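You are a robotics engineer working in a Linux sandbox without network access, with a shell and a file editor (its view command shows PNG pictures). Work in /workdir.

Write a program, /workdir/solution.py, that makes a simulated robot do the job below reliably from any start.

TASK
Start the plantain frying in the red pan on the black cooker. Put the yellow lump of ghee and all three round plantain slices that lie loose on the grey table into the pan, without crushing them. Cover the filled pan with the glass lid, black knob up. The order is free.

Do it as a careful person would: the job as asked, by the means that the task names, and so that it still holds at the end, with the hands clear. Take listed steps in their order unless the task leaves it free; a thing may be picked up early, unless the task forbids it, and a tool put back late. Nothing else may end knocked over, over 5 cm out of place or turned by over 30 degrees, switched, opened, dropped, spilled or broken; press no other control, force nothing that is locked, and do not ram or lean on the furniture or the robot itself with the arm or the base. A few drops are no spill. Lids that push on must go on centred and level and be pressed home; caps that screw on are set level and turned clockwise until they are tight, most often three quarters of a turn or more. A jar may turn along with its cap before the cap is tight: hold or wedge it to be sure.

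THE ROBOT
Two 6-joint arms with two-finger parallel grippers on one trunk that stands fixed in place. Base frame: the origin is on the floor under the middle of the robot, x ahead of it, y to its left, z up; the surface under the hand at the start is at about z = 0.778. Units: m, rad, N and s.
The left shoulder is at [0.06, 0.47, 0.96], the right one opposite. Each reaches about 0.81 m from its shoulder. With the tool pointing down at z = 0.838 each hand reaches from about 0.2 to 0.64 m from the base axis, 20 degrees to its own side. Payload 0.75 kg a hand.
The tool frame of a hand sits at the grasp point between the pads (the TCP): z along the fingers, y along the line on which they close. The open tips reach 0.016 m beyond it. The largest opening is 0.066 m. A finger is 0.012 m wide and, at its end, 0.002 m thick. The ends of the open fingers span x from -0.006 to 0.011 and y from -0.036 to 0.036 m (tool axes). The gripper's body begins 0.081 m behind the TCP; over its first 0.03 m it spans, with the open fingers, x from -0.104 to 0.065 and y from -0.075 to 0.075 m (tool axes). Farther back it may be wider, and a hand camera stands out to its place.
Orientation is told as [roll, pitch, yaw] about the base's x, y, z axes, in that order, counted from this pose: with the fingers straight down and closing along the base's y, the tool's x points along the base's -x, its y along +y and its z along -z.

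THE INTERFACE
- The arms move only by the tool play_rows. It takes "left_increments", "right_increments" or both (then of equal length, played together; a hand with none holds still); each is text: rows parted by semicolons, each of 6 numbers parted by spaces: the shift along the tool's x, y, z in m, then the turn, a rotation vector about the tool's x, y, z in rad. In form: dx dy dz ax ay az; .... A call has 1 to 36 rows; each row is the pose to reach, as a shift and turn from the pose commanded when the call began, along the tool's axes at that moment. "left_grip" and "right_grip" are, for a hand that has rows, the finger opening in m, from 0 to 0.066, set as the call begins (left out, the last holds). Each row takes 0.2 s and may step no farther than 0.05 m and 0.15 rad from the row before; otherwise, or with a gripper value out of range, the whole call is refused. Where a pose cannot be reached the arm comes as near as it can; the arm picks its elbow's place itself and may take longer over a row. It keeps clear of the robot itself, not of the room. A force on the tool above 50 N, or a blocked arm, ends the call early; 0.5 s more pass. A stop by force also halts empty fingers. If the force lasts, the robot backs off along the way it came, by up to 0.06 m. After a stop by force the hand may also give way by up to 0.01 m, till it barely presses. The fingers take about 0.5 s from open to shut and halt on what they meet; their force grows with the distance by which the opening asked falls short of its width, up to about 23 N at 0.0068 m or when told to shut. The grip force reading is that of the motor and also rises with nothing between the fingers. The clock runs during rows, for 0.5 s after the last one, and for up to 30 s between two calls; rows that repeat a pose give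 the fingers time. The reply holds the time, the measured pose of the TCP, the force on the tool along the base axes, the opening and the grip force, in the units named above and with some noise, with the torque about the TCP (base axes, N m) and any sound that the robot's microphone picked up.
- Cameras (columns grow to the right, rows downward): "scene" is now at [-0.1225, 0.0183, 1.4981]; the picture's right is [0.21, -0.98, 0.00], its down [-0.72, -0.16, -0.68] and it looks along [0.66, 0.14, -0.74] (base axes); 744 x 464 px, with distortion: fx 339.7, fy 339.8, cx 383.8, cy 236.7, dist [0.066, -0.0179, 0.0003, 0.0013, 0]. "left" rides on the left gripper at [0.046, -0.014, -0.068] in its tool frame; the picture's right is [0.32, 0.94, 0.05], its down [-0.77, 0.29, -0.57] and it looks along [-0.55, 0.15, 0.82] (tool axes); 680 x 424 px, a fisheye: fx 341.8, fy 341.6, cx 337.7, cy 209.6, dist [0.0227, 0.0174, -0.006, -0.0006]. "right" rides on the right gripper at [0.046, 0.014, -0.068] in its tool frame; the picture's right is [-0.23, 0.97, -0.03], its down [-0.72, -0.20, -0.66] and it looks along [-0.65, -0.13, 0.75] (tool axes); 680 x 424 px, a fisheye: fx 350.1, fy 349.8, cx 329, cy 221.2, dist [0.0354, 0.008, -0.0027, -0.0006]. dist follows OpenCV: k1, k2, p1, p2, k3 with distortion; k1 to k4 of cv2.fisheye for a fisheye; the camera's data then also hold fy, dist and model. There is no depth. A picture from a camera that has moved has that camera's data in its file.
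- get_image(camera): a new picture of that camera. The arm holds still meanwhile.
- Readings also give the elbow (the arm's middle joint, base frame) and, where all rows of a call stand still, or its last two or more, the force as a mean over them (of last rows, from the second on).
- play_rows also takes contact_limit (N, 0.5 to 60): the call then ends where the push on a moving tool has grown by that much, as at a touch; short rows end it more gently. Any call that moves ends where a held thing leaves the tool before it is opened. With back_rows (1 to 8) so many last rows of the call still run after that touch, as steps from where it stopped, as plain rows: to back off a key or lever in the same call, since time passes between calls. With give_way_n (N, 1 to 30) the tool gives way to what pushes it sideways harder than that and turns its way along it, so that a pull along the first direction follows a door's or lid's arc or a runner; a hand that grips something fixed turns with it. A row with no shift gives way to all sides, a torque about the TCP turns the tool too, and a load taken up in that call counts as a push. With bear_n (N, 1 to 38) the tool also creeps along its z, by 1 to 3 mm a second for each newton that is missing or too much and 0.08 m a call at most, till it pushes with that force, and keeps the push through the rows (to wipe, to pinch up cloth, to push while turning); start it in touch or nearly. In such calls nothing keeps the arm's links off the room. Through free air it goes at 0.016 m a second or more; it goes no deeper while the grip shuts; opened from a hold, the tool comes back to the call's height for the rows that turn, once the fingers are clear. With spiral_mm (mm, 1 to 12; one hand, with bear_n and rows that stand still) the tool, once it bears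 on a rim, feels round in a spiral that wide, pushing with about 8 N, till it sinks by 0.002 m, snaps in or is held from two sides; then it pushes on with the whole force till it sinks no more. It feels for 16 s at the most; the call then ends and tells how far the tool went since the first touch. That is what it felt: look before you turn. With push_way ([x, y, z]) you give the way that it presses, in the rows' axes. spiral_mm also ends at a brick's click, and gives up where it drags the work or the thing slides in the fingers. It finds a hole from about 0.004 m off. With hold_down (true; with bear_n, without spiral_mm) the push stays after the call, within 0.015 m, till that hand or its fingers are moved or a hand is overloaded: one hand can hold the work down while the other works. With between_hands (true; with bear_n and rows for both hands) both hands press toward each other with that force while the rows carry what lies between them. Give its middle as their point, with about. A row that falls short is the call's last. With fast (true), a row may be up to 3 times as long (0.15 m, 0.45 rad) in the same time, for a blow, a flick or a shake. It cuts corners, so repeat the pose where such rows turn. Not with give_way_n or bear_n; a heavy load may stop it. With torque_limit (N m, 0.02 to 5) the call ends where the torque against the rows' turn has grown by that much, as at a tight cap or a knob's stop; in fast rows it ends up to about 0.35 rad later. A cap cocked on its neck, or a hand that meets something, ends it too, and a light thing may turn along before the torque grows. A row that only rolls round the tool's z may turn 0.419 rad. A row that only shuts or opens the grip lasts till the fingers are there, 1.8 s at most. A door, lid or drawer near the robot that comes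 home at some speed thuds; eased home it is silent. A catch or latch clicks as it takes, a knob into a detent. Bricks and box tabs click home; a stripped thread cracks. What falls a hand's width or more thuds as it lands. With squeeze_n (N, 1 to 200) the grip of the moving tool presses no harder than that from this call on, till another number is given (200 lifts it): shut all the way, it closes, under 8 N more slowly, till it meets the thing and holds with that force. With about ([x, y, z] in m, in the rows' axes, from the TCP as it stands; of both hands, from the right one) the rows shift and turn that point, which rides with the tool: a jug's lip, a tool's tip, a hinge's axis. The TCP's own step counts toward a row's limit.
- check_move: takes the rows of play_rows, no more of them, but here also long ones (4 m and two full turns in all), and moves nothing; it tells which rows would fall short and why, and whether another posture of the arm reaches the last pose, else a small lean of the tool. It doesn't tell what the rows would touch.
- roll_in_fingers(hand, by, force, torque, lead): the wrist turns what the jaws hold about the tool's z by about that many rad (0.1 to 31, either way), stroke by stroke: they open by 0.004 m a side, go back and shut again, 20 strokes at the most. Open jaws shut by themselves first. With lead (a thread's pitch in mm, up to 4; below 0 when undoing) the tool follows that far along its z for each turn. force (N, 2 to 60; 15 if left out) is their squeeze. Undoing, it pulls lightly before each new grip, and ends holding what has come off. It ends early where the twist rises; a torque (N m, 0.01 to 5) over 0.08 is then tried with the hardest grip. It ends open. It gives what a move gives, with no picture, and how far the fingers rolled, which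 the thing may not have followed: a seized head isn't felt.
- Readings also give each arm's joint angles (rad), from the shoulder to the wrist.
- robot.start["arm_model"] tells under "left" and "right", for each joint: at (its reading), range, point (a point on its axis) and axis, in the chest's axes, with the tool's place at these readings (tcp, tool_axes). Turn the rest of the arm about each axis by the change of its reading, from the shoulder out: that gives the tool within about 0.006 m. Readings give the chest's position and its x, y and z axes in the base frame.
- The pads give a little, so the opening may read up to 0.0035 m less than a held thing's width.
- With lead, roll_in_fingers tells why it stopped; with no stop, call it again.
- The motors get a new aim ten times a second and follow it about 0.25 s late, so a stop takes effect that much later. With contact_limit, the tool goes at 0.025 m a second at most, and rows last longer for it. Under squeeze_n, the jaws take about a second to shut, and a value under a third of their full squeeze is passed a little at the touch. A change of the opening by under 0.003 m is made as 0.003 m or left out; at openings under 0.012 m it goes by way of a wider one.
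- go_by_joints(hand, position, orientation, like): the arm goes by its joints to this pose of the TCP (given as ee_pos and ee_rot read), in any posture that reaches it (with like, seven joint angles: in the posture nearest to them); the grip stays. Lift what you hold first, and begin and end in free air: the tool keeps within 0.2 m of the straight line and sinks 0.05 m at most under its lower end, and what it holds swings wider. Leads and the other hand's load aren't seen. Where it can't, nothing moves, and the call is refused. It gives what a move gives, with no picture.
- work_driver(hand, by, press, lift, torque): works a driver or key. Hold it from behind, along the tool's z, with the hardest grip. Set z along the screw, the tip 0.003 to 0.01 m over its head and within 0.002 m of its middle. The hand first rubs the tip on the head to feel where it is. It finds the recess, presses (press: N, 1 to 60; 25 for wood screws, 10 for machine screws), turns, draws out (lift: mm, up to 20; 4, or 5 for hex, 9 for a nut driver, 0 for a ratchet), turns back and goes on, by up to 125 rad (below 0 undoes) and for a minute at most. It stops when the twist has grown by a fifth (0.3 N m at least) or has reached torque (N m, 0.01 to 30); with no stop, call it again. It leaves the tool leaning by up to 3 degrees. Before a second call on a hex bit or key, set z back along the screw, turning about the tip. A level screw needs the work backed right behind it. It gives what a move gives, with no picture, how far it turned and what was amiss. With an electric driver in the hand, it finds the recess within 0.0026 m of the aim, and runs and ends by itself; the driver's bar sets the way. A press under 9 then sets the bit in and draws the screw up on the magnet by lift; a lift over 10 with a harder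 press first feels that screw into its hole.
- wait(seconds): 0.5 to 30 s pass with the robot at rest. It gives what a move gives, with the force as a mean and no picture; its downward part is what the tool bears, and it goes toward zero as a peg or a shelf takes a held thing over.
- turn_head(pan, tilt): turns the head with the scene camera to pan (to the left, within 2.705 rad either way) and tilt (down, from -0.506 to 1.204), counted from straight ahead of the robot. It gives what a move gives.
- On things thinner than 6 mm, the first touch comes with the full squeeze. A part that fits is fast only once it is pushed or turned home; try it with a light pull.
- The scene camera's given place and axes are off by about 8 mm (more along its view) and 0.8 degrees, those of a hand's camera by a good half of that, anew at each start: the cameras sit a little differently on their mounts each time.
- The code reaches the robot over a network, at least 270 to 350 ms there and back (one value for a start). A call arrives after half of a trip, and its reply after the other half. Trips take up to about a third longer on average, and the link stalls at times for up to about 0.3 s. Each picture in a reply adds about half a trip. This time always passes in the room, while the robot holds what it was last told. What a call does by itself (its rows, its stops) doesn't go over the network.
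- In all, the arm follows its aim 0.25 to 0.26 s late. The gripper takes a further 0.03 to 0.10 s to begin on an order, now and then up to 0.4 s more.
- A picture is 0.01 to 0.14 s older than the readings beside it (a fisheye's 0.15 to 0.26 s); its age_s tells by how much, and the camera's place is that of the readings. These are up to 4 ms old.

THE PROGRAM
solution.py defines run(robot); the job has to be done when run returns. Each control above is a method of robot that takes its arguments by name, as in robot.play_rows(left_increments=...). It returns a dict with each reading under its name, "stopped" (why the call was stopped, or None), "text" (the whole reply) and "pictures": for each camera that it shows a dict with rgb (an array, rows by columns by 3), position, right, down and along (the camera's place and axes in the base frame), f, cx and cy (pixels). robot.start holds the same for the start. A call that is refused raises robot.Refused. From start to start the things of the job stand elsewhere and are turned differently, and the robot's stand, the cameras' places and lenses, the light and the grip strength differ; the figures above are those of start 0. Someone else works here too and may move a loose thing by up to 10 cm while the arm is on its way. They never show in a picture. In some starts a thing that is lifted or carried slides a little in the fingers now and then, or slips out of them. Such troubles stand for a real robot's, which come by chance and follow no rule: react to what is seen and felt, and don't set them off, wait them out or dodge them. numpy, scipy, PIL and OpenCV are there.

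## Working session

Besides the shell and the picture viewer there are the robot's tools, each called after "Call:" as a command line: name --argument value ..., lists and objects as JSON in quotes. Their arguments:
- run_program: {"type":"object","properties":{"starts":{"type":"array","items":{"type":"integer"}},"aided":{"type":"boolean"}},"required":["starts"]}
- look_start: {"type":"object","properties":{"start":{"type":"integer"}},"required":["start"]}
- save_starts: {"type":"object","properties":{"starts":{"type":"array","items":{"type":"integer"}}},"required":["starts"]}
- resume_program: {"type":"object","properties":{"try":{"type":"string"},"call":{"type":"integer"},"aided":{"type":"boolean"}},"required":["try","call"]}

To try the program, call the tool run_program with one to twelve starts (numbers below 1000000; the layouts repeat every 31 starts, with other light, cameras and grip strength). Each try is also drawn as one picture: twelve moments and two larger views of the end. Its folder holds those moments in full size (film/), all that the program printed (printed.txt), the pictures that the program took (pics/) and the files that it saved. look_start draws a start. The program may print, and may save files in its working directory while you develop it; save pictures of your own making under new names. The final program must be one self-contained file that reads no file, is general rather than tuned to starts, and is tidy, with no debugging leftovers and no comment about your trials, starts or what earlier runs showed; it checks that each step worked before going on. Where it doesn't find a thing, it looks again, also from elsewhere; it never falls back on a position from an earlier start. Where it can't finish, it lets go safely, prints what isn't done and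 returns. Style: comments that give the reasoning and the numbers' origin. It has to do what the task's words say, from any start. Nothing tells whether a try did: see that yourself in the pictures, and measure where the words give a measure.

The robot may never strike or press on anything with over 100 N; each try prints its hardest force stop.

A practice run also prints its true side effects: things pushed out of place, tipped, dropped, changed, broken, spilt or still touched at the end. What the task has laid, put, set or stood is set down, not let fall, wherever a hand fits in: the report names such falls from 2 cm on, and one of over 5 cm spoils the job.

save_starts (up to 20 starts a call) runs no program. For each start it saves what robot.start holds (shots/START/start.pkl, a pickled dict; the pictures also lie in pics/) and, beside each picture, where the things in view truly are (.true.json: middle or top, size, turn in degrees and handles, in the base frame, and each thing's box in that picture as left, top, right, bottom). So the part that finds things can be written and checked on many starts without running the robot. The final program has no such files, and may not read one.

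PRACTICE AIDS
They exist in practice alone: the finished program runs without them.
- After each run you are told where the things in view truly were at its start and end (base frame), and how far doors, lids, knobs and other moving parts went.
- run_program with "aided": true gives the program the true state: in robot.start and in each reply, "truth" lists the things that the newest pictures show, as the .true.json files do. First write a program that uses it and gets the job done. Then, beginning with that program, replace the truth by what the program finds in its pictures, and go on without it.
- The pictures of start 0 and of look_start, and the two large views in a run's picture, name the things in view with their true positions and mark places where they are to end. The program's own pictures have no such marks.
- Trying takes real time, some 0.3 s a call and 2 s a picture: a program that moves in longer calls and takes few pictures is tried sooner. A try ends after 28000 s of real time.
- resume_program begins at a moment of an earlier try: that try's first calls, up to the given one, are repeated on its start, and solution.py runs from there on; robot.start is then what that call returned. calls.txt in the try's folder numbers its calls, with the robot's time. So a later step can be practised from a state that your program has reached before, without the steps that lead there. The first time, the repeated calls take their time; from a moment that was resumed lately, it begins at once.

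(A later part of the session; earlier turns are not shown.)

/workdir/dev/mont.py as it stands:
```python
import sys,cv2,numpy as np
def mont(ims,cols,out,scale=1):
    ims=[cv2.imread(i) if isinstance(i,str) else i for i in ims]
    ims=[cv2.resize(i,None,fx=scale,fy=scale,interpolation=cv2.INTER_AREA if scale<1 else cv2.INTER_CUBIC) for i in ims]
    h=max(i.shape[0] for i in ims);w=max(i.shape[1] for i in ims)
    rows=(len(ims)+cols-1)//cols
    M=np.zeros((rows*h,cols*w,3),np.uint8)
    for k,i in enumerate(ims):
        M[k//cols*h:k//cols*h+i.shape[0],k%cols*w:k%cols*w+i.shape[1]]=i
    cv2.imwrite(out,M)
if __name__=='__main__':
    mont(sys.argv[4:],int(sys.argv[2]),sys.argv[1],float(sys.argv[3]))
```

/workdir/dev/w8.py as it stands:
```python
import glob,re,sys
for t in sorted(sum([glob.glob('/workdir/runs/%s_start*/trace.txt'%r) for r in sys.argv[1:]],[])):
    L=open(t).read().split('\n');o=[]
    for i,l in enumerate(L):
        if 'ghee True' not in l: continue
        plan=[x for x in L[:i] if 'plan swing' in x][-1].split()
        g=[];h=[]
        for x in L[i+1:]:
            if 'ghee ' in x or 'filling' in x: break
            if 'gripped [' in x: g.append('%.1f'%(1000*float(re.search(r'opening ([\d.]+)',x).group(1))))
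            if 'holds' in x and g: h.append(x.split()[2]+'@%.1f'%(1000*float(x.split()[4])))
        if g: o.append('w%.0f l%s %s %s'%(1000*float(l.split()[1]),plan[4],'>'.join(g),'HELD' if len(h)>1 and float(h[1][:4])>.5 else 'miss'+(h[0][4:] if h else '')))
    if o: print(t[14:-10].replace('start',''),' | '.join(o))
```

Call:
run_program --starts '[604118,324425,228254,597603,491805,554286,707898,248269,769167,807802,651449,395772]'

```text
start 604118: the program ran to its end; ended at 300 s after 195 calls; force stops 0; side effects: none; picture: runs/065_start604118/film.png
truly, at the start (base frame, m): ghee lump middle [0.688, -0.156, 0.791]; red kadai pan middle [0.507, 0.004, 0.888], turned 167.0 degrees; plantain slice middle [0.68, -0.235, 0.787]; plantain slice middle [0.65, -0.303, 0.789]; plantain slice middle [0.741, -0.2, 0.787]; glass pan lid middle [0.527, 0.448, 0.813], turned 163.0 degrees; lock key middle [0.366, -0.118, 0.841], slid to -0.0 (shut 0.0, open 0.001); timer key middle [0.391, -0.12, 0.841], slid to -0.0 (shut 0.0, open 0.001); down key middle [0.414, -0.123, 0.841], slid to -0.0 (shut 0.0, open 0.001); up key middle [0.527, -0.135, 0.841], slid to -0.0 (shut 0.0, open 0.001); induction cooker middle [0.483, 0.026, 0.812], turned -6.0 degrees
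truly, at the end (base frame, m): red kadai pan middle [0.507, 0.003, 0.888], turned 167.0 degrees; glass pan lid middle [0.509, 0.002, 0.934], turned 69.0 degrees
truly, parts that move: lock key slides from 0 (shut) to 1 (open) mm: -0 at the start, -0 to -0 on the way, -0 at the end; timer key slides from 0 (shut) to 1 (open) mm: -0 at the start, -0 to -0 on the way, -0 at the end; down key slides from 0 (shut) to 1 (open) mm: -0 at the start, -0 to -0 on the way, -0 at the end; up key slides from 0 (shut) to 1 (open) mm: -0 at the start, -0 to -0 on the way, -0 at the end; menu key slides from 0 (shut) to 1 (open) mm: -0 at the start, -0 to -0 on the way, -0 at the end; power key slides from 0 (shut) to 1 (open) mm: -0 at the start, -0 to -0 on the way, -0 at the end; socket switch turns from -8 (shut) to 8 (open) degrees: 8 at the start, 8 to 8 on the way, 8 at the end

start 324425: the program ran to its end; ended at 312 s after 196 calls; force stops 0; side effects: none; picture: runs/065_start324425/film.png
truly, at the start (base frame, m): ghee lump middle [0.603, -0.141, 0.785]; red kadai pan middle [0.359, 0.03, 0.882], turned 3.0 degrees; plantain slice middle [0.606, -0.221, 0.781]; plantain slice middle [0.586, -0.292, 0.783]; plantain slice middle [0.661, -0.177, 0.781]; glass pan lid middle [0.372, 0.455, 0.807], turned 138.0 degrees; lock key middle [0.279, -0.147, 0.835], slid to -0.0 (shut 0.0, open 0.001); timer key middle [0.304, -0.146, 0.835], slid to -0.0 (shut 0.0, open 0.001); down key middle [0.327, -0.145, 0.835], slid to -0.0 (shut 0.0, open 0.001); induction cooker middle [0.375, 0.012, 0.806], turned 2.0 degrees; up key middle [0.441, -0.142, 0.835], slid to -0.0 (shut 0.0, open 0.001); menu key middle [0.465, -0.141, 0.835], slid to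 -0.0 (shut 0.0, open 0.001); power key middle [0.491, -0.14, 0.835], slid to -0.0 (shut 0.0, open 0.001)
truly, at the end (base frame, m): red kadai pan middle [0.359, 0.03, 0.882], turned 3.0 degrees; glass pan lid middle [0.359, 0.03, 0.928], turned 83.0 degrees; induction cooker cord middle [0.402, 0.478, 0.797]
truly, parts that move: lock key slides from 0 (shut) to 1 (open) mm: -0 at the start, -0 to -0 on the way, -0 at the end; timer key slides from 0 (shut) to 1 (open) mm: -0 at the start, -0 to -0 on the way, -0 at the end; down key slides from 0 (shut) to 1 (open) mm: -0 at the start, -0 to -0 on the way, -0 at the end; up key slides from 0 (shut) to 1 (open) mm: -0 at the start, -0 to -0 on the way, -0 at the end; menu key slides from 0 (shut) to 1 (open) mm: -0 at the start, -0 to -0 on the way, -0 at the end; power key slides from 0 (shut) to 1 (open) mm: -0 at the start, -0 to -0 on the way, -0 at the end; socket switch turns from -8 (shut) to 8 (open) degrees: 8 at the start, 8 to 8 on the way, 8 at the end; kitchen scale tare button slides from 0 (shut) to 2 (open) mm: -0 at the start, -0 to -0 on the way, -0 at the end

start 228254: the program ran to its end; ended at 292 s after 187 calls; force stops 0; side effects: none; picture: runs/065_start228254/film.png
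truly, at the start (base frame, m): ghee lump middle [0.637, -0.2, 0.797]; red kadai pan middle [0.383, -0.04, 0.894], turned 4.0 degrees; plantain slice middle [0.638, -0.279, 0.794]; plantain slice middle [0.616, -0.351, 0.795]; plantain slice middle [0.694, -0.237, 0.794]; glass pan lid middle [0.497, 0.324, 0.819], turned 77.0 degrees; lock key middle [0.313, -0.199, 0.848], slid to -0.0 (shut 0.0, open 0.001); timer key middle [0.338, -0.198, 0.848], slid to -0.0 (shut 0.0, open 0.001); down key middle [0.361, -0.198, 0.848], slid to -0.0 (shut 0.0, open 0.001); induction cooker middle [0.412, -0.042, 0.819], turned 1.0 degrees; up key middle [0.475, -0.197, 0.848], slid to -0.0 (shut 0.0, open 0.001); menu key middle [0.499, -0.197, 0.848], slid to -0.0 (shut 0.0, open 0.001)
truly, at the end (base frame, m): red kadai pan middle [0.384, -0.041, 0.894], turned 4.0 degrees; glass pan lid middle [0.384, -0.043, 0.941], turned 84.0 degrees; induction cooker cord middle [0.337, 0.42, 0.816]; socket switch middle [0.384, 0.773, 0.979], turned to 8.0 degrees (shut -8.0, open 8.0); induction cooker plug middle [0.458, 0.772, 0.979], turned 1.0 degrees; lock key middle [0.313, -0.199, 0.848], slid to -0.0 (shut 0.0, open 0.001); timer key middle [0.338, -0.198, 0.848], slid to -0.0 (shut 0.0, open 0.001); down key middle [0.361, -0.198, 0.848], slid to -0.0 (shut 0.0, open 0.001)
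truly, parts that move: lock key slides from 0 (shut) to 1 (open) mm: -0 at the start, -0 to -0 on the way, -0 at the end; timer key slides from 0 (shut) to 1 (open) mm: -0 at the start, -0 to -0 on the way, -0 at the end; down key slides from 0 (shut) to 1 (open) mm: -0 at the start, -0 to -0 on the way, -0 at the end; up key slides from 0 (shut) to 1 (open) mm: -0 at the start, -0 to -0 on the way, -0 at the end; menu key slides from 0 (shut) to 1 (open) mm: -0 at the start, -0 to -0 on the way, -0 at the end; socket switch turns from -8 (shut) to 8 (open) degrees: 8 at the start, 8 to 8 on the way, 8 at the end; power key slides from 0 (shut) to 1 (open) mm: -0 at the start, -0 to -0 on the way, -0 at the end
Looking again: the right arm halted: stopped in row 1 (right hand): the held thing left the tool; the commanded pose is now the measured one.

start 597603: the program ran to its end; ended at 479 s after 294 calls; force stops 0; side effects: none; picture: runs/065_start597603/film.png
truly, at the start (base frame, m): ghee lump middle [0.656, -0.071, 0.782]; red kadai pan middle [0.427, 0.022, 0.879], turned -144.0 degrees; plantain slice middle [0.665, -0.15, 0.778]; plantain slice middle [0.65, -0.223, 0.78]; plantain slice middle [0.717, -0.103, 0.778]; glass pan lid middle [0.435, 0.533, 0.804], turned 174.0 degrees; lock key middle [0.334, -0.099, 0.832], slid to -0.0 (shut 0.0, open 0.001); timer key middle [0.358, -0.097, 0.832], slid to -0.0 (shut 0.0, open 0.001); down key middle [0.381, -0.094, 0.832], slid to -0.0 (shut 0.0, open 0.001); induction cooker middle [0.419, 0.066, 0.803], turned 6.0 degrees
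truly, at the end (base frame, m): red kadai pan middle [0.427, 0.022, 0.879], turned -144.0 degrees; glass pan lid middle [0.429, 0.022, 0.925], turned 72.0 degrees; induction cooker cord middle [0.436, 0.523, 0.799]
truly, parts that move: lock key slides from 0 (shut) to 1 (open) mm: -0 at the start, -0 to -0 on the way, -0 at the end; timer key slides from 0 (shut) to 1 (open) mm: -0 at the start, -0 to -0 on the way, -0 at the end; down key slides from 0 (shut) to 1 (open) mm: -0 at the start, -0 to -0 on the way, -0 at the end; up key slides from 0 (shut) to 1 (open) mm: -0 at the start, -0 to -0 on the way, -0 at the end; menu key slides from 0 (shut) to 1 (open) mm: -0 at the start, -0 to -0 on the way, -0 at the end; power key slides from 0 (shut) to 1 (open) mm: -0 at the start, -0 to -0 on the way, -0 at the end; socket switch turns from -8 (shut) to 8 (open) degrees: 8 at the start, 8 to 8 on the way, 8 at the end; kitchen scale tare button slides from 0 (shut) to 2 (open) mm: -0 at the start, -0 to -0 on the way, -0 at the end
Looking again: the fingers missed a piece of food.

start 491805: the program ran to its end; ended at 312 s after 197 calls; force stops 0; side effects: none; picture: runs/065_start491805/film.png
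truly, at the start (base frame, m): ghee lump middle [0.688, -0.156, 0.791]; red kadai pan middle [0.507, 0.004, 0.888], turned 167.0 degrees; plantain slice middle [0.68, -0.235, 0.787]; plantain slice middle [0.65, -0.303, 0.789]; plantain slice middle [0.741, -0.2, 0.787]; glass pan lid middle [0.527, 0.448, 0.813], turned 163.0 degrees; lock key middle [0.366, -0.118, 0.841], slid to -0.0 (shut 0.0, open 0.001); timer key middle [0.391, -0.12, 0.841], slid to -0.0 (shut 0.0, open 0.001); down key middle [0.414, -0.123, 0.841], slid to -0.0 (shut 0.0, open 0.001); induction cooker middle [0.483, 0.026, 0.812], turned -6.0 degrees
truly, at the end (base frame, m): red kadai pan middle [0.507, 0.004, 0.888], turned 167.0 degrees; glass pan lid middle [0.507, 0.001, 0.937], turned 70.0 degrees
truly, parts that move: lock key slides from 0 (shut) to 1 (open) mm: -0 at the start, -0 to -0 on the way, -0 at the end; timer key slides from 0 (shut) to 1 (open) mm: -0 at the start, -0 to -0 on the way, -0 at the end; down key slides from 0 (shut) to 1 (open) mm: -0 at the start, -0 to -0 on the way, -0 at the end; up key slides from 0 (shut) to 1 (open) mm: -0 at the start, -0 to -0 on the way, -0 at the end; menu key slides from 0 (shut) to 1 (open) mm: -0 at the start, -0 to -0 on the way, -0 at the end; power key slides from 0 (shut) to 1 (open) mm: -0 at the start, -0 to -0 on the way, -0 at the end; socket switch turns from -8 (shut) to 8 (open) degrees: 8 at the start, 8 to 8 on the way, 8 at the end
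Looking again: the right arm halted: stopped in row 1 (right hand): the held thing left the tool; the commanded pose is now the measured one.

start 554286: the program ran to its end; ended at 331 s after 212 calls; force stops 0; side effects: none; picture: runs/065_start554286/film.png
truly, at the start (base frame, m): ghee lump middle [0.684, -0.192, 0.786]; red kadai pan middle [0.468, -0.017, 0.883], turned 30.0 degrees; plantain slice middle [0.68, -0.272, 0.782]; plantain slice middle [0.654, -0.341, 0.784]; plantain slice middle [0.739, -0.234, 0.782]; glass pan lid middle [0.57, 0.426, 0.808], turned 30.0 degrees; lock key middle [0.361, -0.169, 0.836], slid to -0.0 (shut 0.0, open 0.001); timer key middle [0.386, -0.171, 0.836], slid to -0.0 (shut 0.0, open 0.001); down key middle [0.409, -0.172, 0.836], slid to -0.0 (shut 0.0, open 0.001); up key middle [0.523, -0.179, 0.836], slid to -0.0 (shut 0.0, open 0.001); menu key middle [0.547, -0.18, 0.836], slid to -0.0 (shut 0.0, open 0.001); induction cooker middle [0.471, -0.02, 0.807], turned -3.0 degrees
truly, at the end (base frame, m): red kadai pan middle [0.469, -0.018, 0.883], turned 30.0 degrees; glass pan lid middle [0.47, -0.019, 0.929], turned -69.0 degrees
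truly, parts that move: lock key slides from 0 (shut) to 1 (open) mm: -0 at the start, -0 to -0 on the way, -0 at the end; timer key slides from 0 (shut) to 1 (open) mm: -0 at the start, -0 to -0 on the way, -0 at the end; down key slides from 0 (shut) to 1 (open) mm: -0 at the start, -0 to -0 on the way, -0 at the end; up key slides from 0 (shut) to 1 (open) mm: -0 at the start, -0 to -0 on the way, -0 at the end; menu key slides from 0 (shut) to 1 (open) mm: -0 at the start, -0 to -0 on the way, -0 at the end; power key slides from 0 (shut) to 1 (open) mm: -0 at the start, -0 to -0 on the way, -0 at the end; socket switch turns from -8 (shut) to 8 (open) degrees: 8 at the start, 8 to 8 on the way, 8 at the end; kitchen scale tare button slides from 0 (shut) to 2 (open) mm: -0 at the start, -0 to -0 on the way, -0 at the end
Looking again: the right arm halted: stopped in row 1 (right hand): the held thing left the tool; the commanded pose is now the measured one.

start 707898: the program ran to its end; ended at 336 s after 205 calls; force stops 0; side effects: none; picture: runs/065_start707898/film.png
truly, at the start (base frame, m): ghee lump middle [0.669, -0.209, 0.79]; red kadai pan middle [0.431, -0.004, 0.887], turned 158.0 degrees; plantain slice middle [0.675, -0.289, 0.786]; plantain slice middle [0.656, -0.361, 0.788]; plantain slice middle [0.729, -0.244, 0.787]; glass pan lid middle [0.448, 0.433, 0.812], turned -178.0 degrees; lock key middle [0.346, -0.225, 0.841], slid to -0.0 (shut 0.0, open 0.001); timer key middle [0.371, -0.224, 0.841], slid to -0.0 (shut 0.0, open 0.001); down key middle [0.394, -0.223, 0.841], slid to -0.0 (shut 0.0, open 0.001); induction cooker middle [0.437, -0.064, 0.811], turned 4.0 degrees
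truly, at the end (base frame, m): red kadai pan middle [0.431, -0.004, 0.887], turned 158.0 degrees; glass pan lid middle [0.432, -0.002, 0.934], turned 82.0 degrees; socket switch middle [0.366, 0.749, 0.971], turned to 8.0 degrees (shut -8.0, open 8.0); induction cooker plug middle [0.44, 0.751, 0.971], turned 4.0 degrees; lock key middle [0.346, -0.225, 0.841], slid to -0.0 (shut 0.0, open 0.001); induction cooker cord middle [0.458, 0.403, 0.804]; timer key middle [0.371, -0.224, 0.841], slid to -0.0 (shut 0.0, open 0.001); down key middle [0.394, -0.223, 0.841], slid to -0.0 (shut 0.0, open 0.001)
truly, parts that move: lock key slides from 0 (shut) to 1 (open) mm: -0 at the start, -0 to -0 on the way, -0 at the end; timer key slides from 0 (shut) to 1 (open) mm: -0 at the start, -0 to -0 on the way, -0 at the end; down key slides from 0 (shut) to 1 (open) mm: -0 at the start, -0 to -0 on the way, -0 at the end; socket switch turns from -8 (shut) to 8 (open) degrees: 8 at the start, 8 to 8 on the way, 8 at the end; menu key slides from 0 (shut) to 1 (open) mm: -0 at the start, -0 to -0 on the way, -0 at the end; power key slides from 0 (shut) to 1 (open) mm: -0 at the start, -0 to -0 on the way, -0 at the end; up key slides from 0 (shut) to 1 (open) mm: -0 at the start, -0 to -0 on the way, -0 at the end; kitchen scale tare button slides from 0 (shut) to 2 (open) mm: -0 at the start, -0 to -0 on the way, -0 at the end

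start 248269: the program ran to its end; ended at 401 s after 255 calls; force stops 0; side effects: none; picture: runs/065_start248269/film.png
truly, at the start (base frame, m): ghee lump middle [0.688, -0.156, 0.791]; red kadai pan middle [0.507, 0.004, 0.888], turned 167.0 degrees; plantain slice middle [0.68, -0.235, 0.787]; plantain slice middle [0.65, -0.303, 0.789]; plantain slice middle [0.741, -0.2, 0.787]; glass pan lid middle [0.527, 0.448, 0.813], turned 163.0 degrees; lock key middle [0.366, -0.118, 0.841], slid to -0.0 (shut 0.0, open 0.001); timer key middle [0.391, -0.12, 0.841], slid to -0.0 (shut 0.0, open 0.001); down key middle [0.414, -0.123, 0.841], slid to -0.0 (shut 0.0, open 0.001); induction cooker middle [0.483, 0.026, 0.812], turned -6.0 degrees
truly, at the end (base frame, m): red kadai pan middle [0.508, 0.003, 0.888], turned 168.0 degrees; glass pan lid middle [0.51, 0.003, 0.934], turned 68.0 degrees
truly, parts that move: lock key slides from 0 (shut) to 1 (open) mm: -0 at the start, -0 to -0 on the way, -0 at the end; timer key slides from 0 (shut) to 1 (open) mm: -0 at the start, -0 to -0 on the way, -0 at the end; down key slides from 0 (shut) to 1 (open) mm: -0 at the start, -0 to -0 on the way, -0 at the end; up key slides from 0 (shut) to 1 (open) mm: -0 at the start, -0 to -0 on the way, -0 at the end; menu key slides from 0 (shut) to 1 (open) mm: -0 at the start, -0 to -0 on the way, -0 at the end; power key slides from 0 (shut) to 1 (open) mm: -0 at the start, -0 to -0 on the way, -0 at the end; socket switch turns from -8 (shut) to 8 (open) degrees: 8 at the start, 8 to 8 on the way, 8 at the end
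Looking again: the fingers missed a piece of food.
Looking again: the right arm halted: stopped in row 4 (right hand): the held thing left the tool; the commanded pose is now the measured one.
Looking again: the fingers missed a piece of food.

start 769167: the program ran to its end; ended at 316 s after 203 calls; force stops 0; side effects: none; picture: runs/065_start769167/film.png
truly, at the start (base frame, m): ghee lump middle [0.647, -0.17, 0.789]; red kadai pan middle [0.396, 0.004, 0.886], turned 1.0 degrees; plantain slice middle [0.651, -0.25, 0.786]; plantain slice middle [0.631, -0.322, 0.787]; plantain slice middle [0.706, -0.206, 0.786]; glass pan lid middle [0.401, 0.371, 0.811], turned -39.0 degrees; lock key middle [0.323, -0.179, 0.84], slid to -0.0 (shut 0.0, open 0.001); timer key middle [0.348, -0.178, 0.84], slid to -0.0 (shut 0.0, open 0.001); down key middle [0.371, -0.177, 0.84], slid to -0.0 (shut 0.0, open 0.001); induction cooker middle [0.418, -0.02, 0.811], turned 2.0 degrees; up key middle [0.485, -0.173, 0.84], slid to -0.0 (shut 0.0, open 0.001)
truly, at the end (base frame, m): red kadai pan middle [0.396, 0.004, 0.886], turned 1.0 degrees; glass pan lid middle [0.395, 0.002, 0.933], turned -37.0 degrees; induction cooker cord middle [0.29, 0.449, 0.808]; socket switch middle [0.364, 0.794, 0.971], turned to 8.0 degrees (shut -8.0, open 8.0); induction cooker plug middle [0.439, 0.795, 0.971], turned 2.0 degrees
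truly, parts that move: lock key slides from 0 (shut) to 1 (open) mm: -0 at the start, -0 to -0 on the way, -0 at the end; timer key slides from 0 (shut) to 1 (open) mm: -0 at the start, -0 to -0 on the way, -0 at the end; down key slides from 0 (shut) to 1 (open) mm: -0 at the start, -0 to -0 on the way, -0 at the end; up key slides from 0 (shut) to 1 (open) mm: -0 at the start, -0 to -0 on the way, -0 at the end; socket switch turns from -8 (shut) to 8 (open) degrees: 8 at the start, 8 to 8 on the way, 8 at the end; power key slides from 0 (shut) to 1 (open) mm: -0 at the start, -0 to -0 on the way, -0 at the end; menu key slides from 0 (shut) to 1 (open) mm: -0 at the start, -0 to -0 on the way, -0 at the end; kitchen scale tare button slides from 0 (shut) to 2 (open) mm: -0 at the start, -0 to -0 on the way, -0 at the end

start 807802: the program ran to its end; ended at 356 s after 226 calls; force stops 0; side effects: none; picture: runs/065_start807802/film.png
truly, at the start (base frame, m): ghee lump middle [0.648, -0.18, 0.785]; red kadai pan middle [0.404, 0.034, 0.882], turned 96.0 degrees; plantain slice middle [0.651, -0.26, 0.781]; plantain slice middle [0.63, -0.331, 0.783]; plantain slice middle [0.706, -0.217, 0.781]; glass pan lid middle [0.427, 0.484, 0.806], turned 172.0 degrees; lock key middle [0.324, -0.184, 0.835], slid to -0.0 (shut 0.0, open 0.001); timer key middle [0.349, -0.184, 0.835], slid to -0.0 (shut 0.0, open 0.001); down key middle [0.372, -0.183, 0.835], slid to -0.0 (shut 0.0, open 0.001); induction cooker middle [0.421, -0.026, 0.806], turned 1.0 degrees; up key middle [0.486, -0.18, 0.835], slid to -0.0 (shut 0.0, open 0.001)
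truly, at the end (base frame, m): red kadai pan middle [0.404, 0.034, 0.882], turned 97.0 degrees; glass pan lid middle [0.405, 0.033, 0.928], turned 97.0 degrees; induction cooker cord middle [0.432, 0.438, 0.802]; socket switch middle [0.379, 0.789, 0.966], turned to 8.0 degrees (shut -8.0, open 8.0); induction cooker plug middle [0.453, 0.789, 0.966], turned 1.0 degrees
truly, parts that move: lock key slides from 0 (shut) to 1 (open) mm: -0 at the start, -0 to -0 on the way, -0 at the end; timer key slides from 0 (shut) to 1 (open) mm: -0 at the start, -0 to -0 on the way, -0 at the end; down key slides from 0 (shut) to 1 (open) mm: -0 at the start, -0 to -0 on the way, -0 at the end; up key slides from 0 (shut) to 1 (open) mm: -0 at the start, -0 to -0 on the way, -0 at the end; socket switch turns from -8 (shut) to 8 (open) degrees: 8 at the start, 8 to 8 on the way, 8 at the end; menu key slides from 0 (shut) to 1 (open) mm: -0 at the start, -0 to -0 on the way, -0 at the end; power key slides from 0 (shut) to 1 (open) mm: -0 at the start, -0 to -0 on the way, -0 at the end; kitchen scale tare button slides from 0 (shut) to 2 (open) mm: -0 at the start, -0 to -0 on the way, -0 at the end
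Looking again: the right arm halted: stopped in row 2 (right hand): the held thing left the tool; the commanded pose is now the measured one.
Looking again: the fingers missed a piece of food.

start 651449: the program ran to its end; ended at 307 s after 199 calls; force stops 0; side effects: none; picture: runs/065_start651449/film.png
truly, at the start (base frame, m): ghee lump middle [0.603, -0.226, 0.782]; red kadai pan middle [0.381, -0.052, 0.879], turned -118.0 degrees; plantain slice middle [0.602, -0.306, 0.778]; plantain slice middle [0.578, -0.377, 0.78]; plantain slice middle [0.659, -0.266, 0.779]; glass pan lid middle [0.462, 0.326, 0.804], turned -17.0 degrees; timer key middle [0.305, -0.216, 0.832], slid to -0.0 (shut 0.0, open 0.001); down key middle [0.328, -0.216, 0.832], slid to -0.0 (shut 0.0, open 0.001); lock key middle [0.28, -0.215, 0.832], slid to -0.0 (shut 0.0, open 0.001); up key middle [0.442, -0.219, 0.832], slid to -0.0 (shut 0.0, open 0.001); menu key middle [0.466, -0.219, 0.832], slid to -0.0 (shut 0.0, open 0.001); induction cooker middle [0.384, -0.062, 0.803], turned -1.0 degrees; power key middle [0.492, -0.22, 0.832], slid to -0.0 (shut 0.0, open 0.001); induction cooker cord middle [0.333, 0.403, 0.8]
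truly, at the end (base frame, m): red kadai pan middle [0.382, -0.053, 0.879], turned -118.0 degrees; glass pan lid middle [0.383, -0.054, 0.925], turned -4.0 degrees; socket switch middle [0.382, 0.754, 0.963], turned to 8.0 degrees (shut -8.0, open 8.0); induction cooker cord middle [0.333, 0.403, 0.8]; induction cooker plug middle [0.456, 0.75, 0.963], turned -1.0 degrees; down key middle [0.328, -0.216, 0.832], slid to -0.0 (shut 0.0, open 0.001); timer key middle [0.305, -0.216, 0.832], slid to -0.0 (shut 0.0, open 0.001); lock key middle [0.28, -0.215, 0.832], slid to -0.0 (shut 0.0, open 0.001)
truly, parts that move: timer key slides from 0 (shut) to 1 (open) mm: -0 at the start, -0 to -0 on the way, -0 at the end; down key slides from 0 (shut) to 1 (open) mm: -0 at the start, -0 to -0 on the way, -0 at the end; lock key slides from 0 (shut) to 1 (open) mm: -0 at the start, -0 to -0 on the way, -0 at the end; up key slides from 0 (shut) to 1 (open) mm: -0 at the start, -0 to -0 on the way, -0 at the end; menu key slides from 0 (shut) to 1 (open) mm: -0 at the start, -0 to -0 on the way, -0 at the end; power key slides from 0 (shut) to 1 (open) mm: -0 at the start, -0 to -0 on the way, -0 at the end; socket switch turns from -8 (shut) to 8 (open) degrees: 8 at the start, 8 to 8 on the way, 8 at the end; kitchen scale tare button slides from 0 (shut) to 2 (open) mm: -0 at the start, -0 to -0 on the way, -0 at the end

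start 395772: the program ran to its end; ended at 307 s after 194 calls; force stops 0; side effects: none; picture: runs/065_start395772/film.png
truly, at the start (base frame, m): ghee lump middle [0.647, -0.17, 0.789]; red kadai pan middle [0.396, 0.004, 0.886], turned 1.0 degrees; plantain slice middle [0.651, -0.25, 0.786]; plantain slice middle [0.631, -0.322, 0.787]; plantain slice middle [0.706, -0.206, 0.786]; glass pan lid middle [0.401, 0.372, 0.811], turned -39.0 degrees; lock key middle [0.323, -0.179, 0.84], slid to -0.0 (shut 0.0, open 0.001); timer key middle [0.348, -0.178, 0.84], slid to -0.0 (shut 0.0, open 0.001); down key middle [0.371, -0.177, 0.84], slid to -0.0 (shut 0.0, open 0.001); induction cooker middle [0.418, -0.02, 0.811], turned 2.0 degrees; up key middle [0.485, -0.173, 0.84], slid to -0.0 (shut 0.0, open 0.001); induction cooker cord middle [0.29, 0.449, 0.808]
truly, at the end (base frame, m): red kadai pan middle [0.396, 0.004, 0.886], turned 1.0 degrees; glass pan lid middle [0.396, 0.002, 0.933], turned -37.0 degrees; induction cooker cord middle [0.29, 0.449, 0.808]; socket switch middle [0.364, 0.794, 0.971], turned to 8.0 degrees (shut -8.0, open 8.0); induction cooker plug middle [0.438, 0.795, 0.971], turned 2.0 degrees
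truly, parts that move: lock key slides from 0 (shut) to 1 (open) mm: -0 at the start, -0 to -0 on the way, -0 at the end; timer key slides from 0 (shut) to 1 (open) mm: -0 at the start, -0 to -0 on the way, -0 at the end; down key slides from 0 (shut) to 1 (open) mm: -0 at the start, -0 to -0 on the way, -0 at the end; up key slides from 0 (shut) to 1 (open) mm: -0 at the start, -0 to -0 on the way, -0 at the end; socket switch turns from -8 (shut) to 8 (open) degrees: 8 at the start, 8 to 8 on the way, 8 at the end; power key slides from 0 (shut) to 1 (open) mm: -0 at the start, -0 to -0 on the way, -0 at the end; menu key slides from 0 (shut) to 1 (open) mm: -0 at the start, -0 to -0 on the way, -0 at the end; kitchen scale tare button slides from 0 (shut) to 2 (open) mm: -0 at the start, -0 to -0 on the way, -0 at the end
```

```bash
cd /workdir && cat dev/ends.py; python dev/ends.py 065; python dev/w8.py 065; ls runs/065_start248269 runs/065_start248269/film; cat dev/up.py
```

```text
import sys,glob,json,numpy as np,cv2
sys.path.insert(0,'/workdir/dev')
from mont import mont
ims=[]
for d in sorted(glob.glob('/workdir/runs/%s_start*'%sys.argv[1])):
    im=cv2.imread(sorted(glob.glob(d+'/pics/*right.png'))[-1])[0:260,190:490].copy();cv2.putText(im,d.split('start')[-1],(3,20),0,.7,(255,0,0),2);ims.append(im)
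mont(ims,6,'/workdir/dev/m1.png',.85)
runs/065_start248269:
calls.txt
film
film.png
pics
printed.txt
solution.py

runs/065_start248269/film:
00_0s.png
01_22s.png
02_52s.png
03_69s.png
04_92s.png
05_132s.png
06_166s.png
07_211s.png
08_263s.png
09_312s.png
10_383s.png
11_401s.png
# usage: up.py cols scale crop run:firstcall-lastcall[:camera] ...   (pictures of an unaided run)
import glob,cv2,sys
sys.path.insert(0,'/workdir/dev')
from mont import mont
cols,scale,crop=int(sys.argv[1]),float(sys.argv[2]),int(sys.argv[3]);ims=[]
for a in sys.argv[4:]:
    d,l,*c=a.split(':');lo,hi=map(int,l.split('-'))
    for f in sorted(glob.glob('/workdir/runs/'+d.replace('_','_start')+'/pics/*%s.png'%(c[0] if c else 'right'))):
        n=int(f.split('/')[-1][:3])
        if lo<=n<=hi:
            im=cv2.imread(f)
            if crop: im=im[0:260,170:510].copy()
            cv2.putText(im,'%s:%d'%(d[4:],n),(3,20),0,.7,(255,0,0),2);ims.append(im)
mont(ims,cols,'/workdir/dev/m1.png',scale)
```

View /workdir/dev/m1.png

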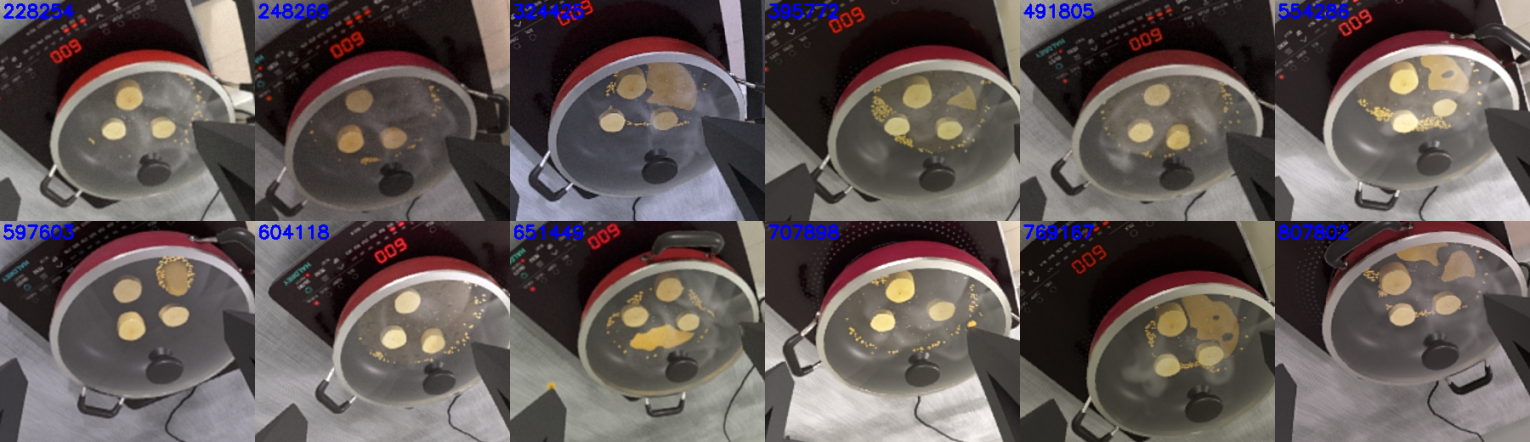

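```bash
cd /workdir && for s in 228254 491805 554286 597603 248269 807802; do echo "== $s"; grep -n -i "left the tool\|thud\|squeeze_n\|wait" runs/065_start$s/calls.txt | cut -c1-220 | head -40; done; head -5 runs/065_start248269/calls.txt | cut -c1-300
```

```text
== 228254
== 491805
== 554286
== 597603
== 248269
== 807802
1 3.2 s play_rows
2 4.3 s go_by_joints
3 4.6 s get_image
4 8.0 s play_rows
5 9.1 s go_by_joints
```

```bash
cd /workdir && for s in 597603 248269 807802; do ls runs/065_start$s/pics | grep right.png | cut -c1-3 | tr '\n' ' '; echo; done; grep -il thud runs/065_start*/calls.txt runs/065_start*/printed.txt
```

```text
000 007 013 021 024 028 032 037 047 051 057 068 072 083 088 094 107 110 137 144 149 152 161 166 171 182 185 201 207 211 216 226 231 237 244 248 252 261 265 271 283 285 306 310 321 328 
000 007 013 021 026 030 039 044 051 063 067 078 083 089 101 105 114 121 128 135 139 143 153 158 164 174 177 186 192 199 206 209 214 222 227 232 242 245 266 270 282 289 
000 007 013 020 024 028 033 038 048 052 058 070 075 084 088 094 106 109 121 125 131 142 146 155 160 168 175 179 184 191 195 200 211 213 234 238 250 257 
```

```bash
cd /workdir && python dev/up.py 8 0.56 1 065_248269:26-245 && cp dev/m1.png dev/m2.png; python dev/up.py 8 0.56 1 065_597603:100-285 && cp dev/m1.png dev/m3.png;  python dev/up.py 8 0.56 1 065_807802:84-213 && cp dev/m1.png dev/m4.png
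```

```text
(no output)
```

View /workdir/dev/m2.png

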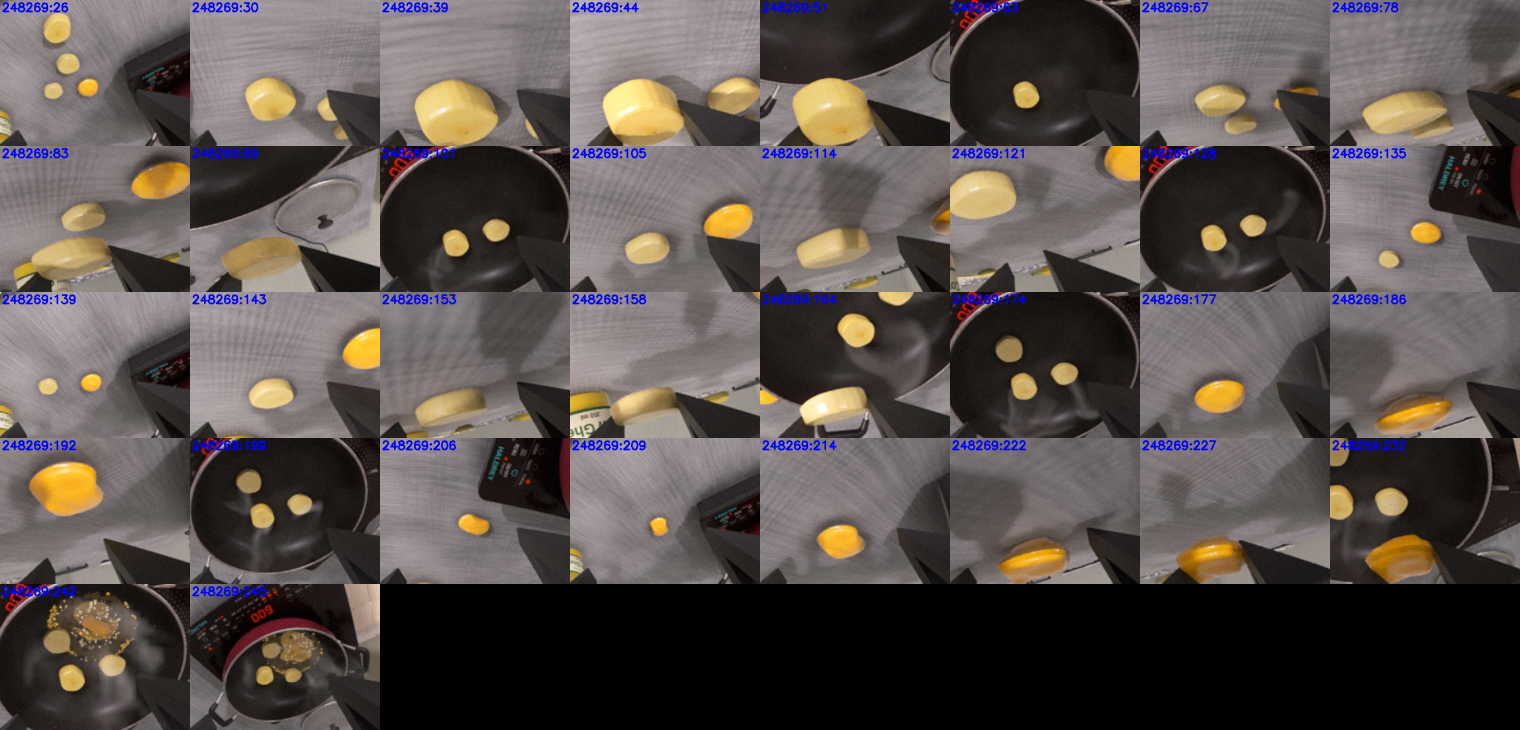

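View /workdir/dev/m3.png

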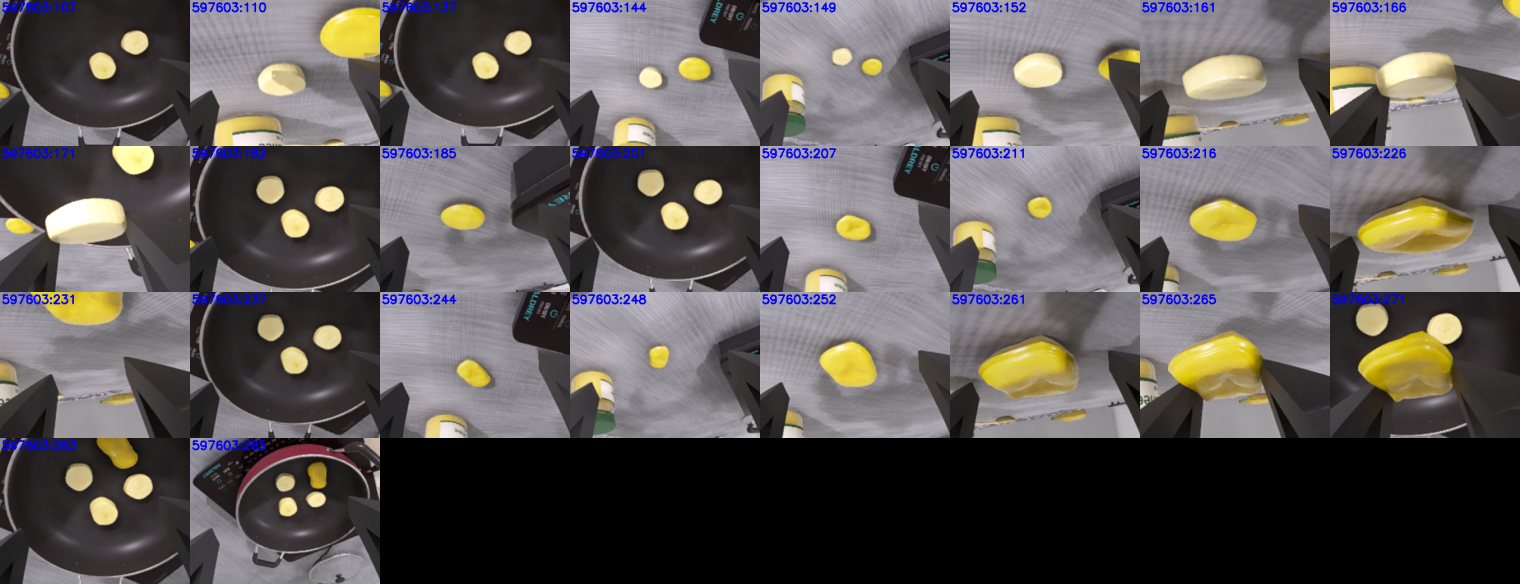

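View /workdir/dev/m4.png

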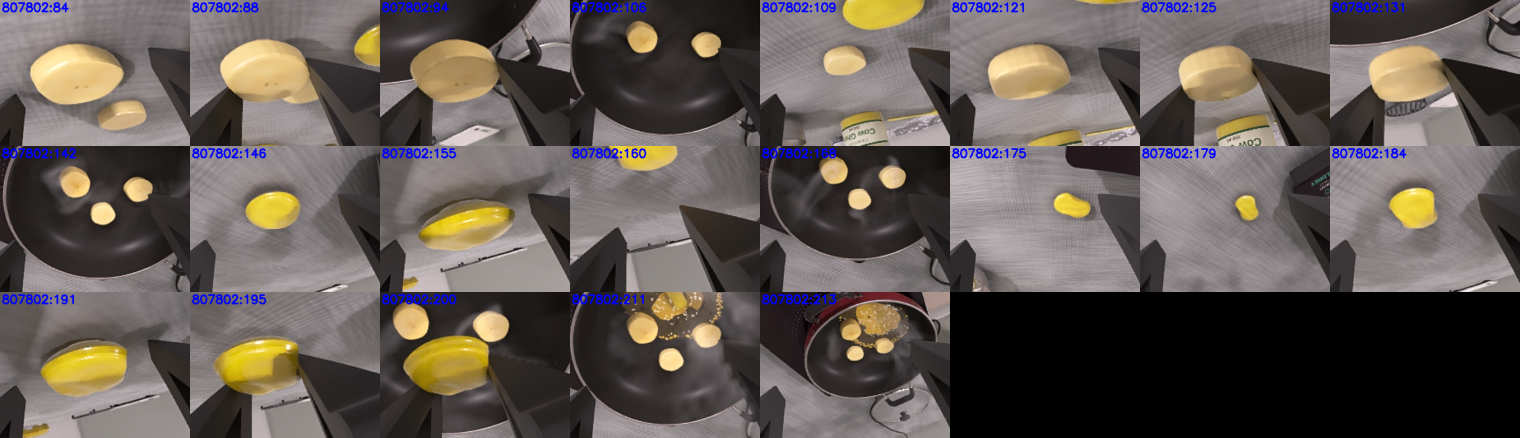

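```bash
cd /workdir && cmp solution.py runs/065_start248269/solution.py && echo same; grep -l "Not done\|Giving up" runs/065_start*/printed.txt; python - <<'E'
import sys,glob,cv2
sys.path.insert(0,'dev')
from mont import mont
ims=[]
for d in sorted(glob.glob('runs/065_start*')):
    im=cv2.imread(sorted(glob.glob(d+'/film/11_*'))[0]); im=cv2.resize(im,(500,int(500*im.shape[0]/im.shape[1])))
    cv2.putText(im,d.split('start')[-1],(3,20),0,.7,(255,0,0),2);ims.append(im)
mont(ims,4,'dev/m1.png',.8)
E
```

```text
same
```

View /workdir/dev/m1.png

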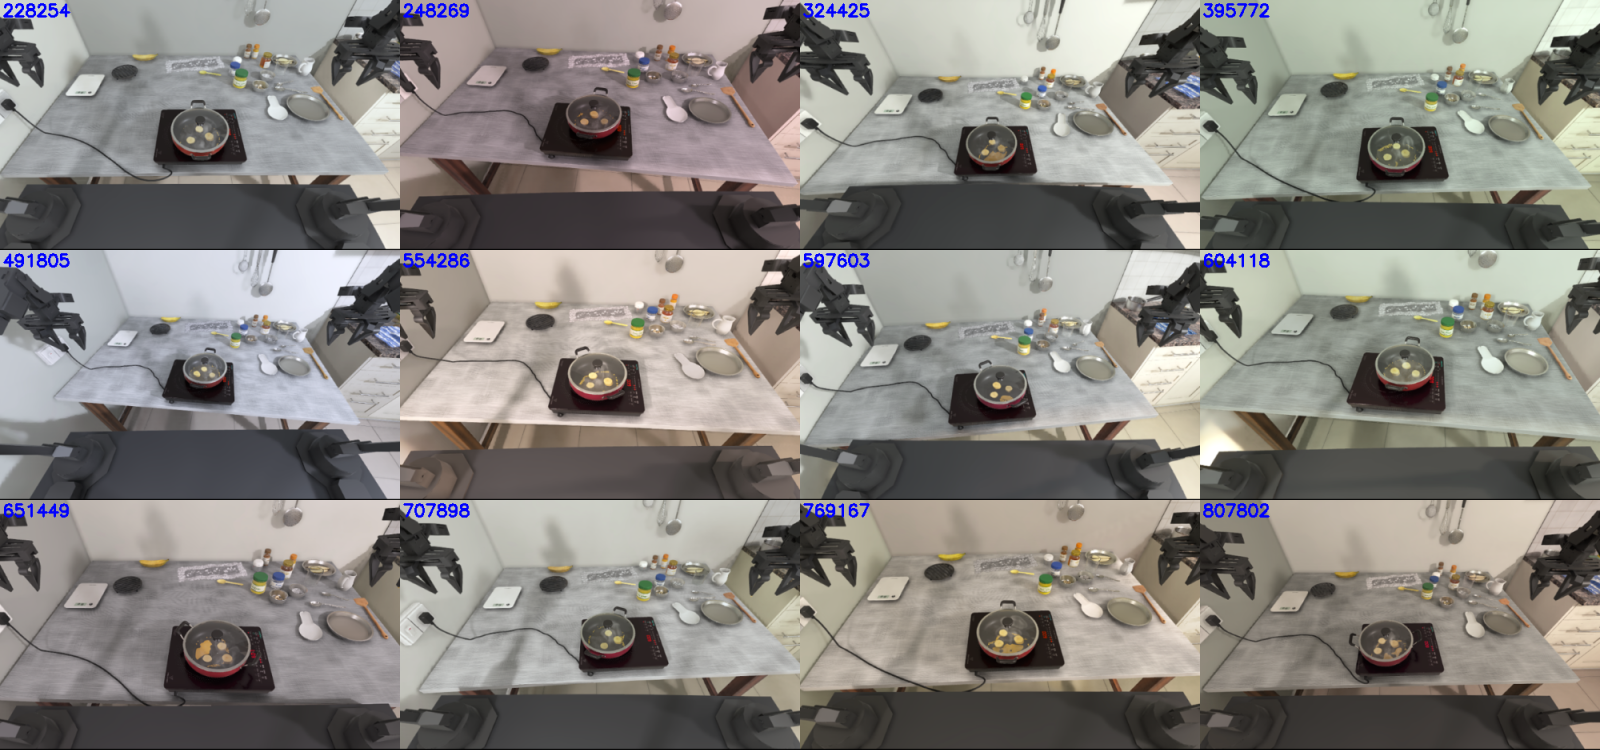

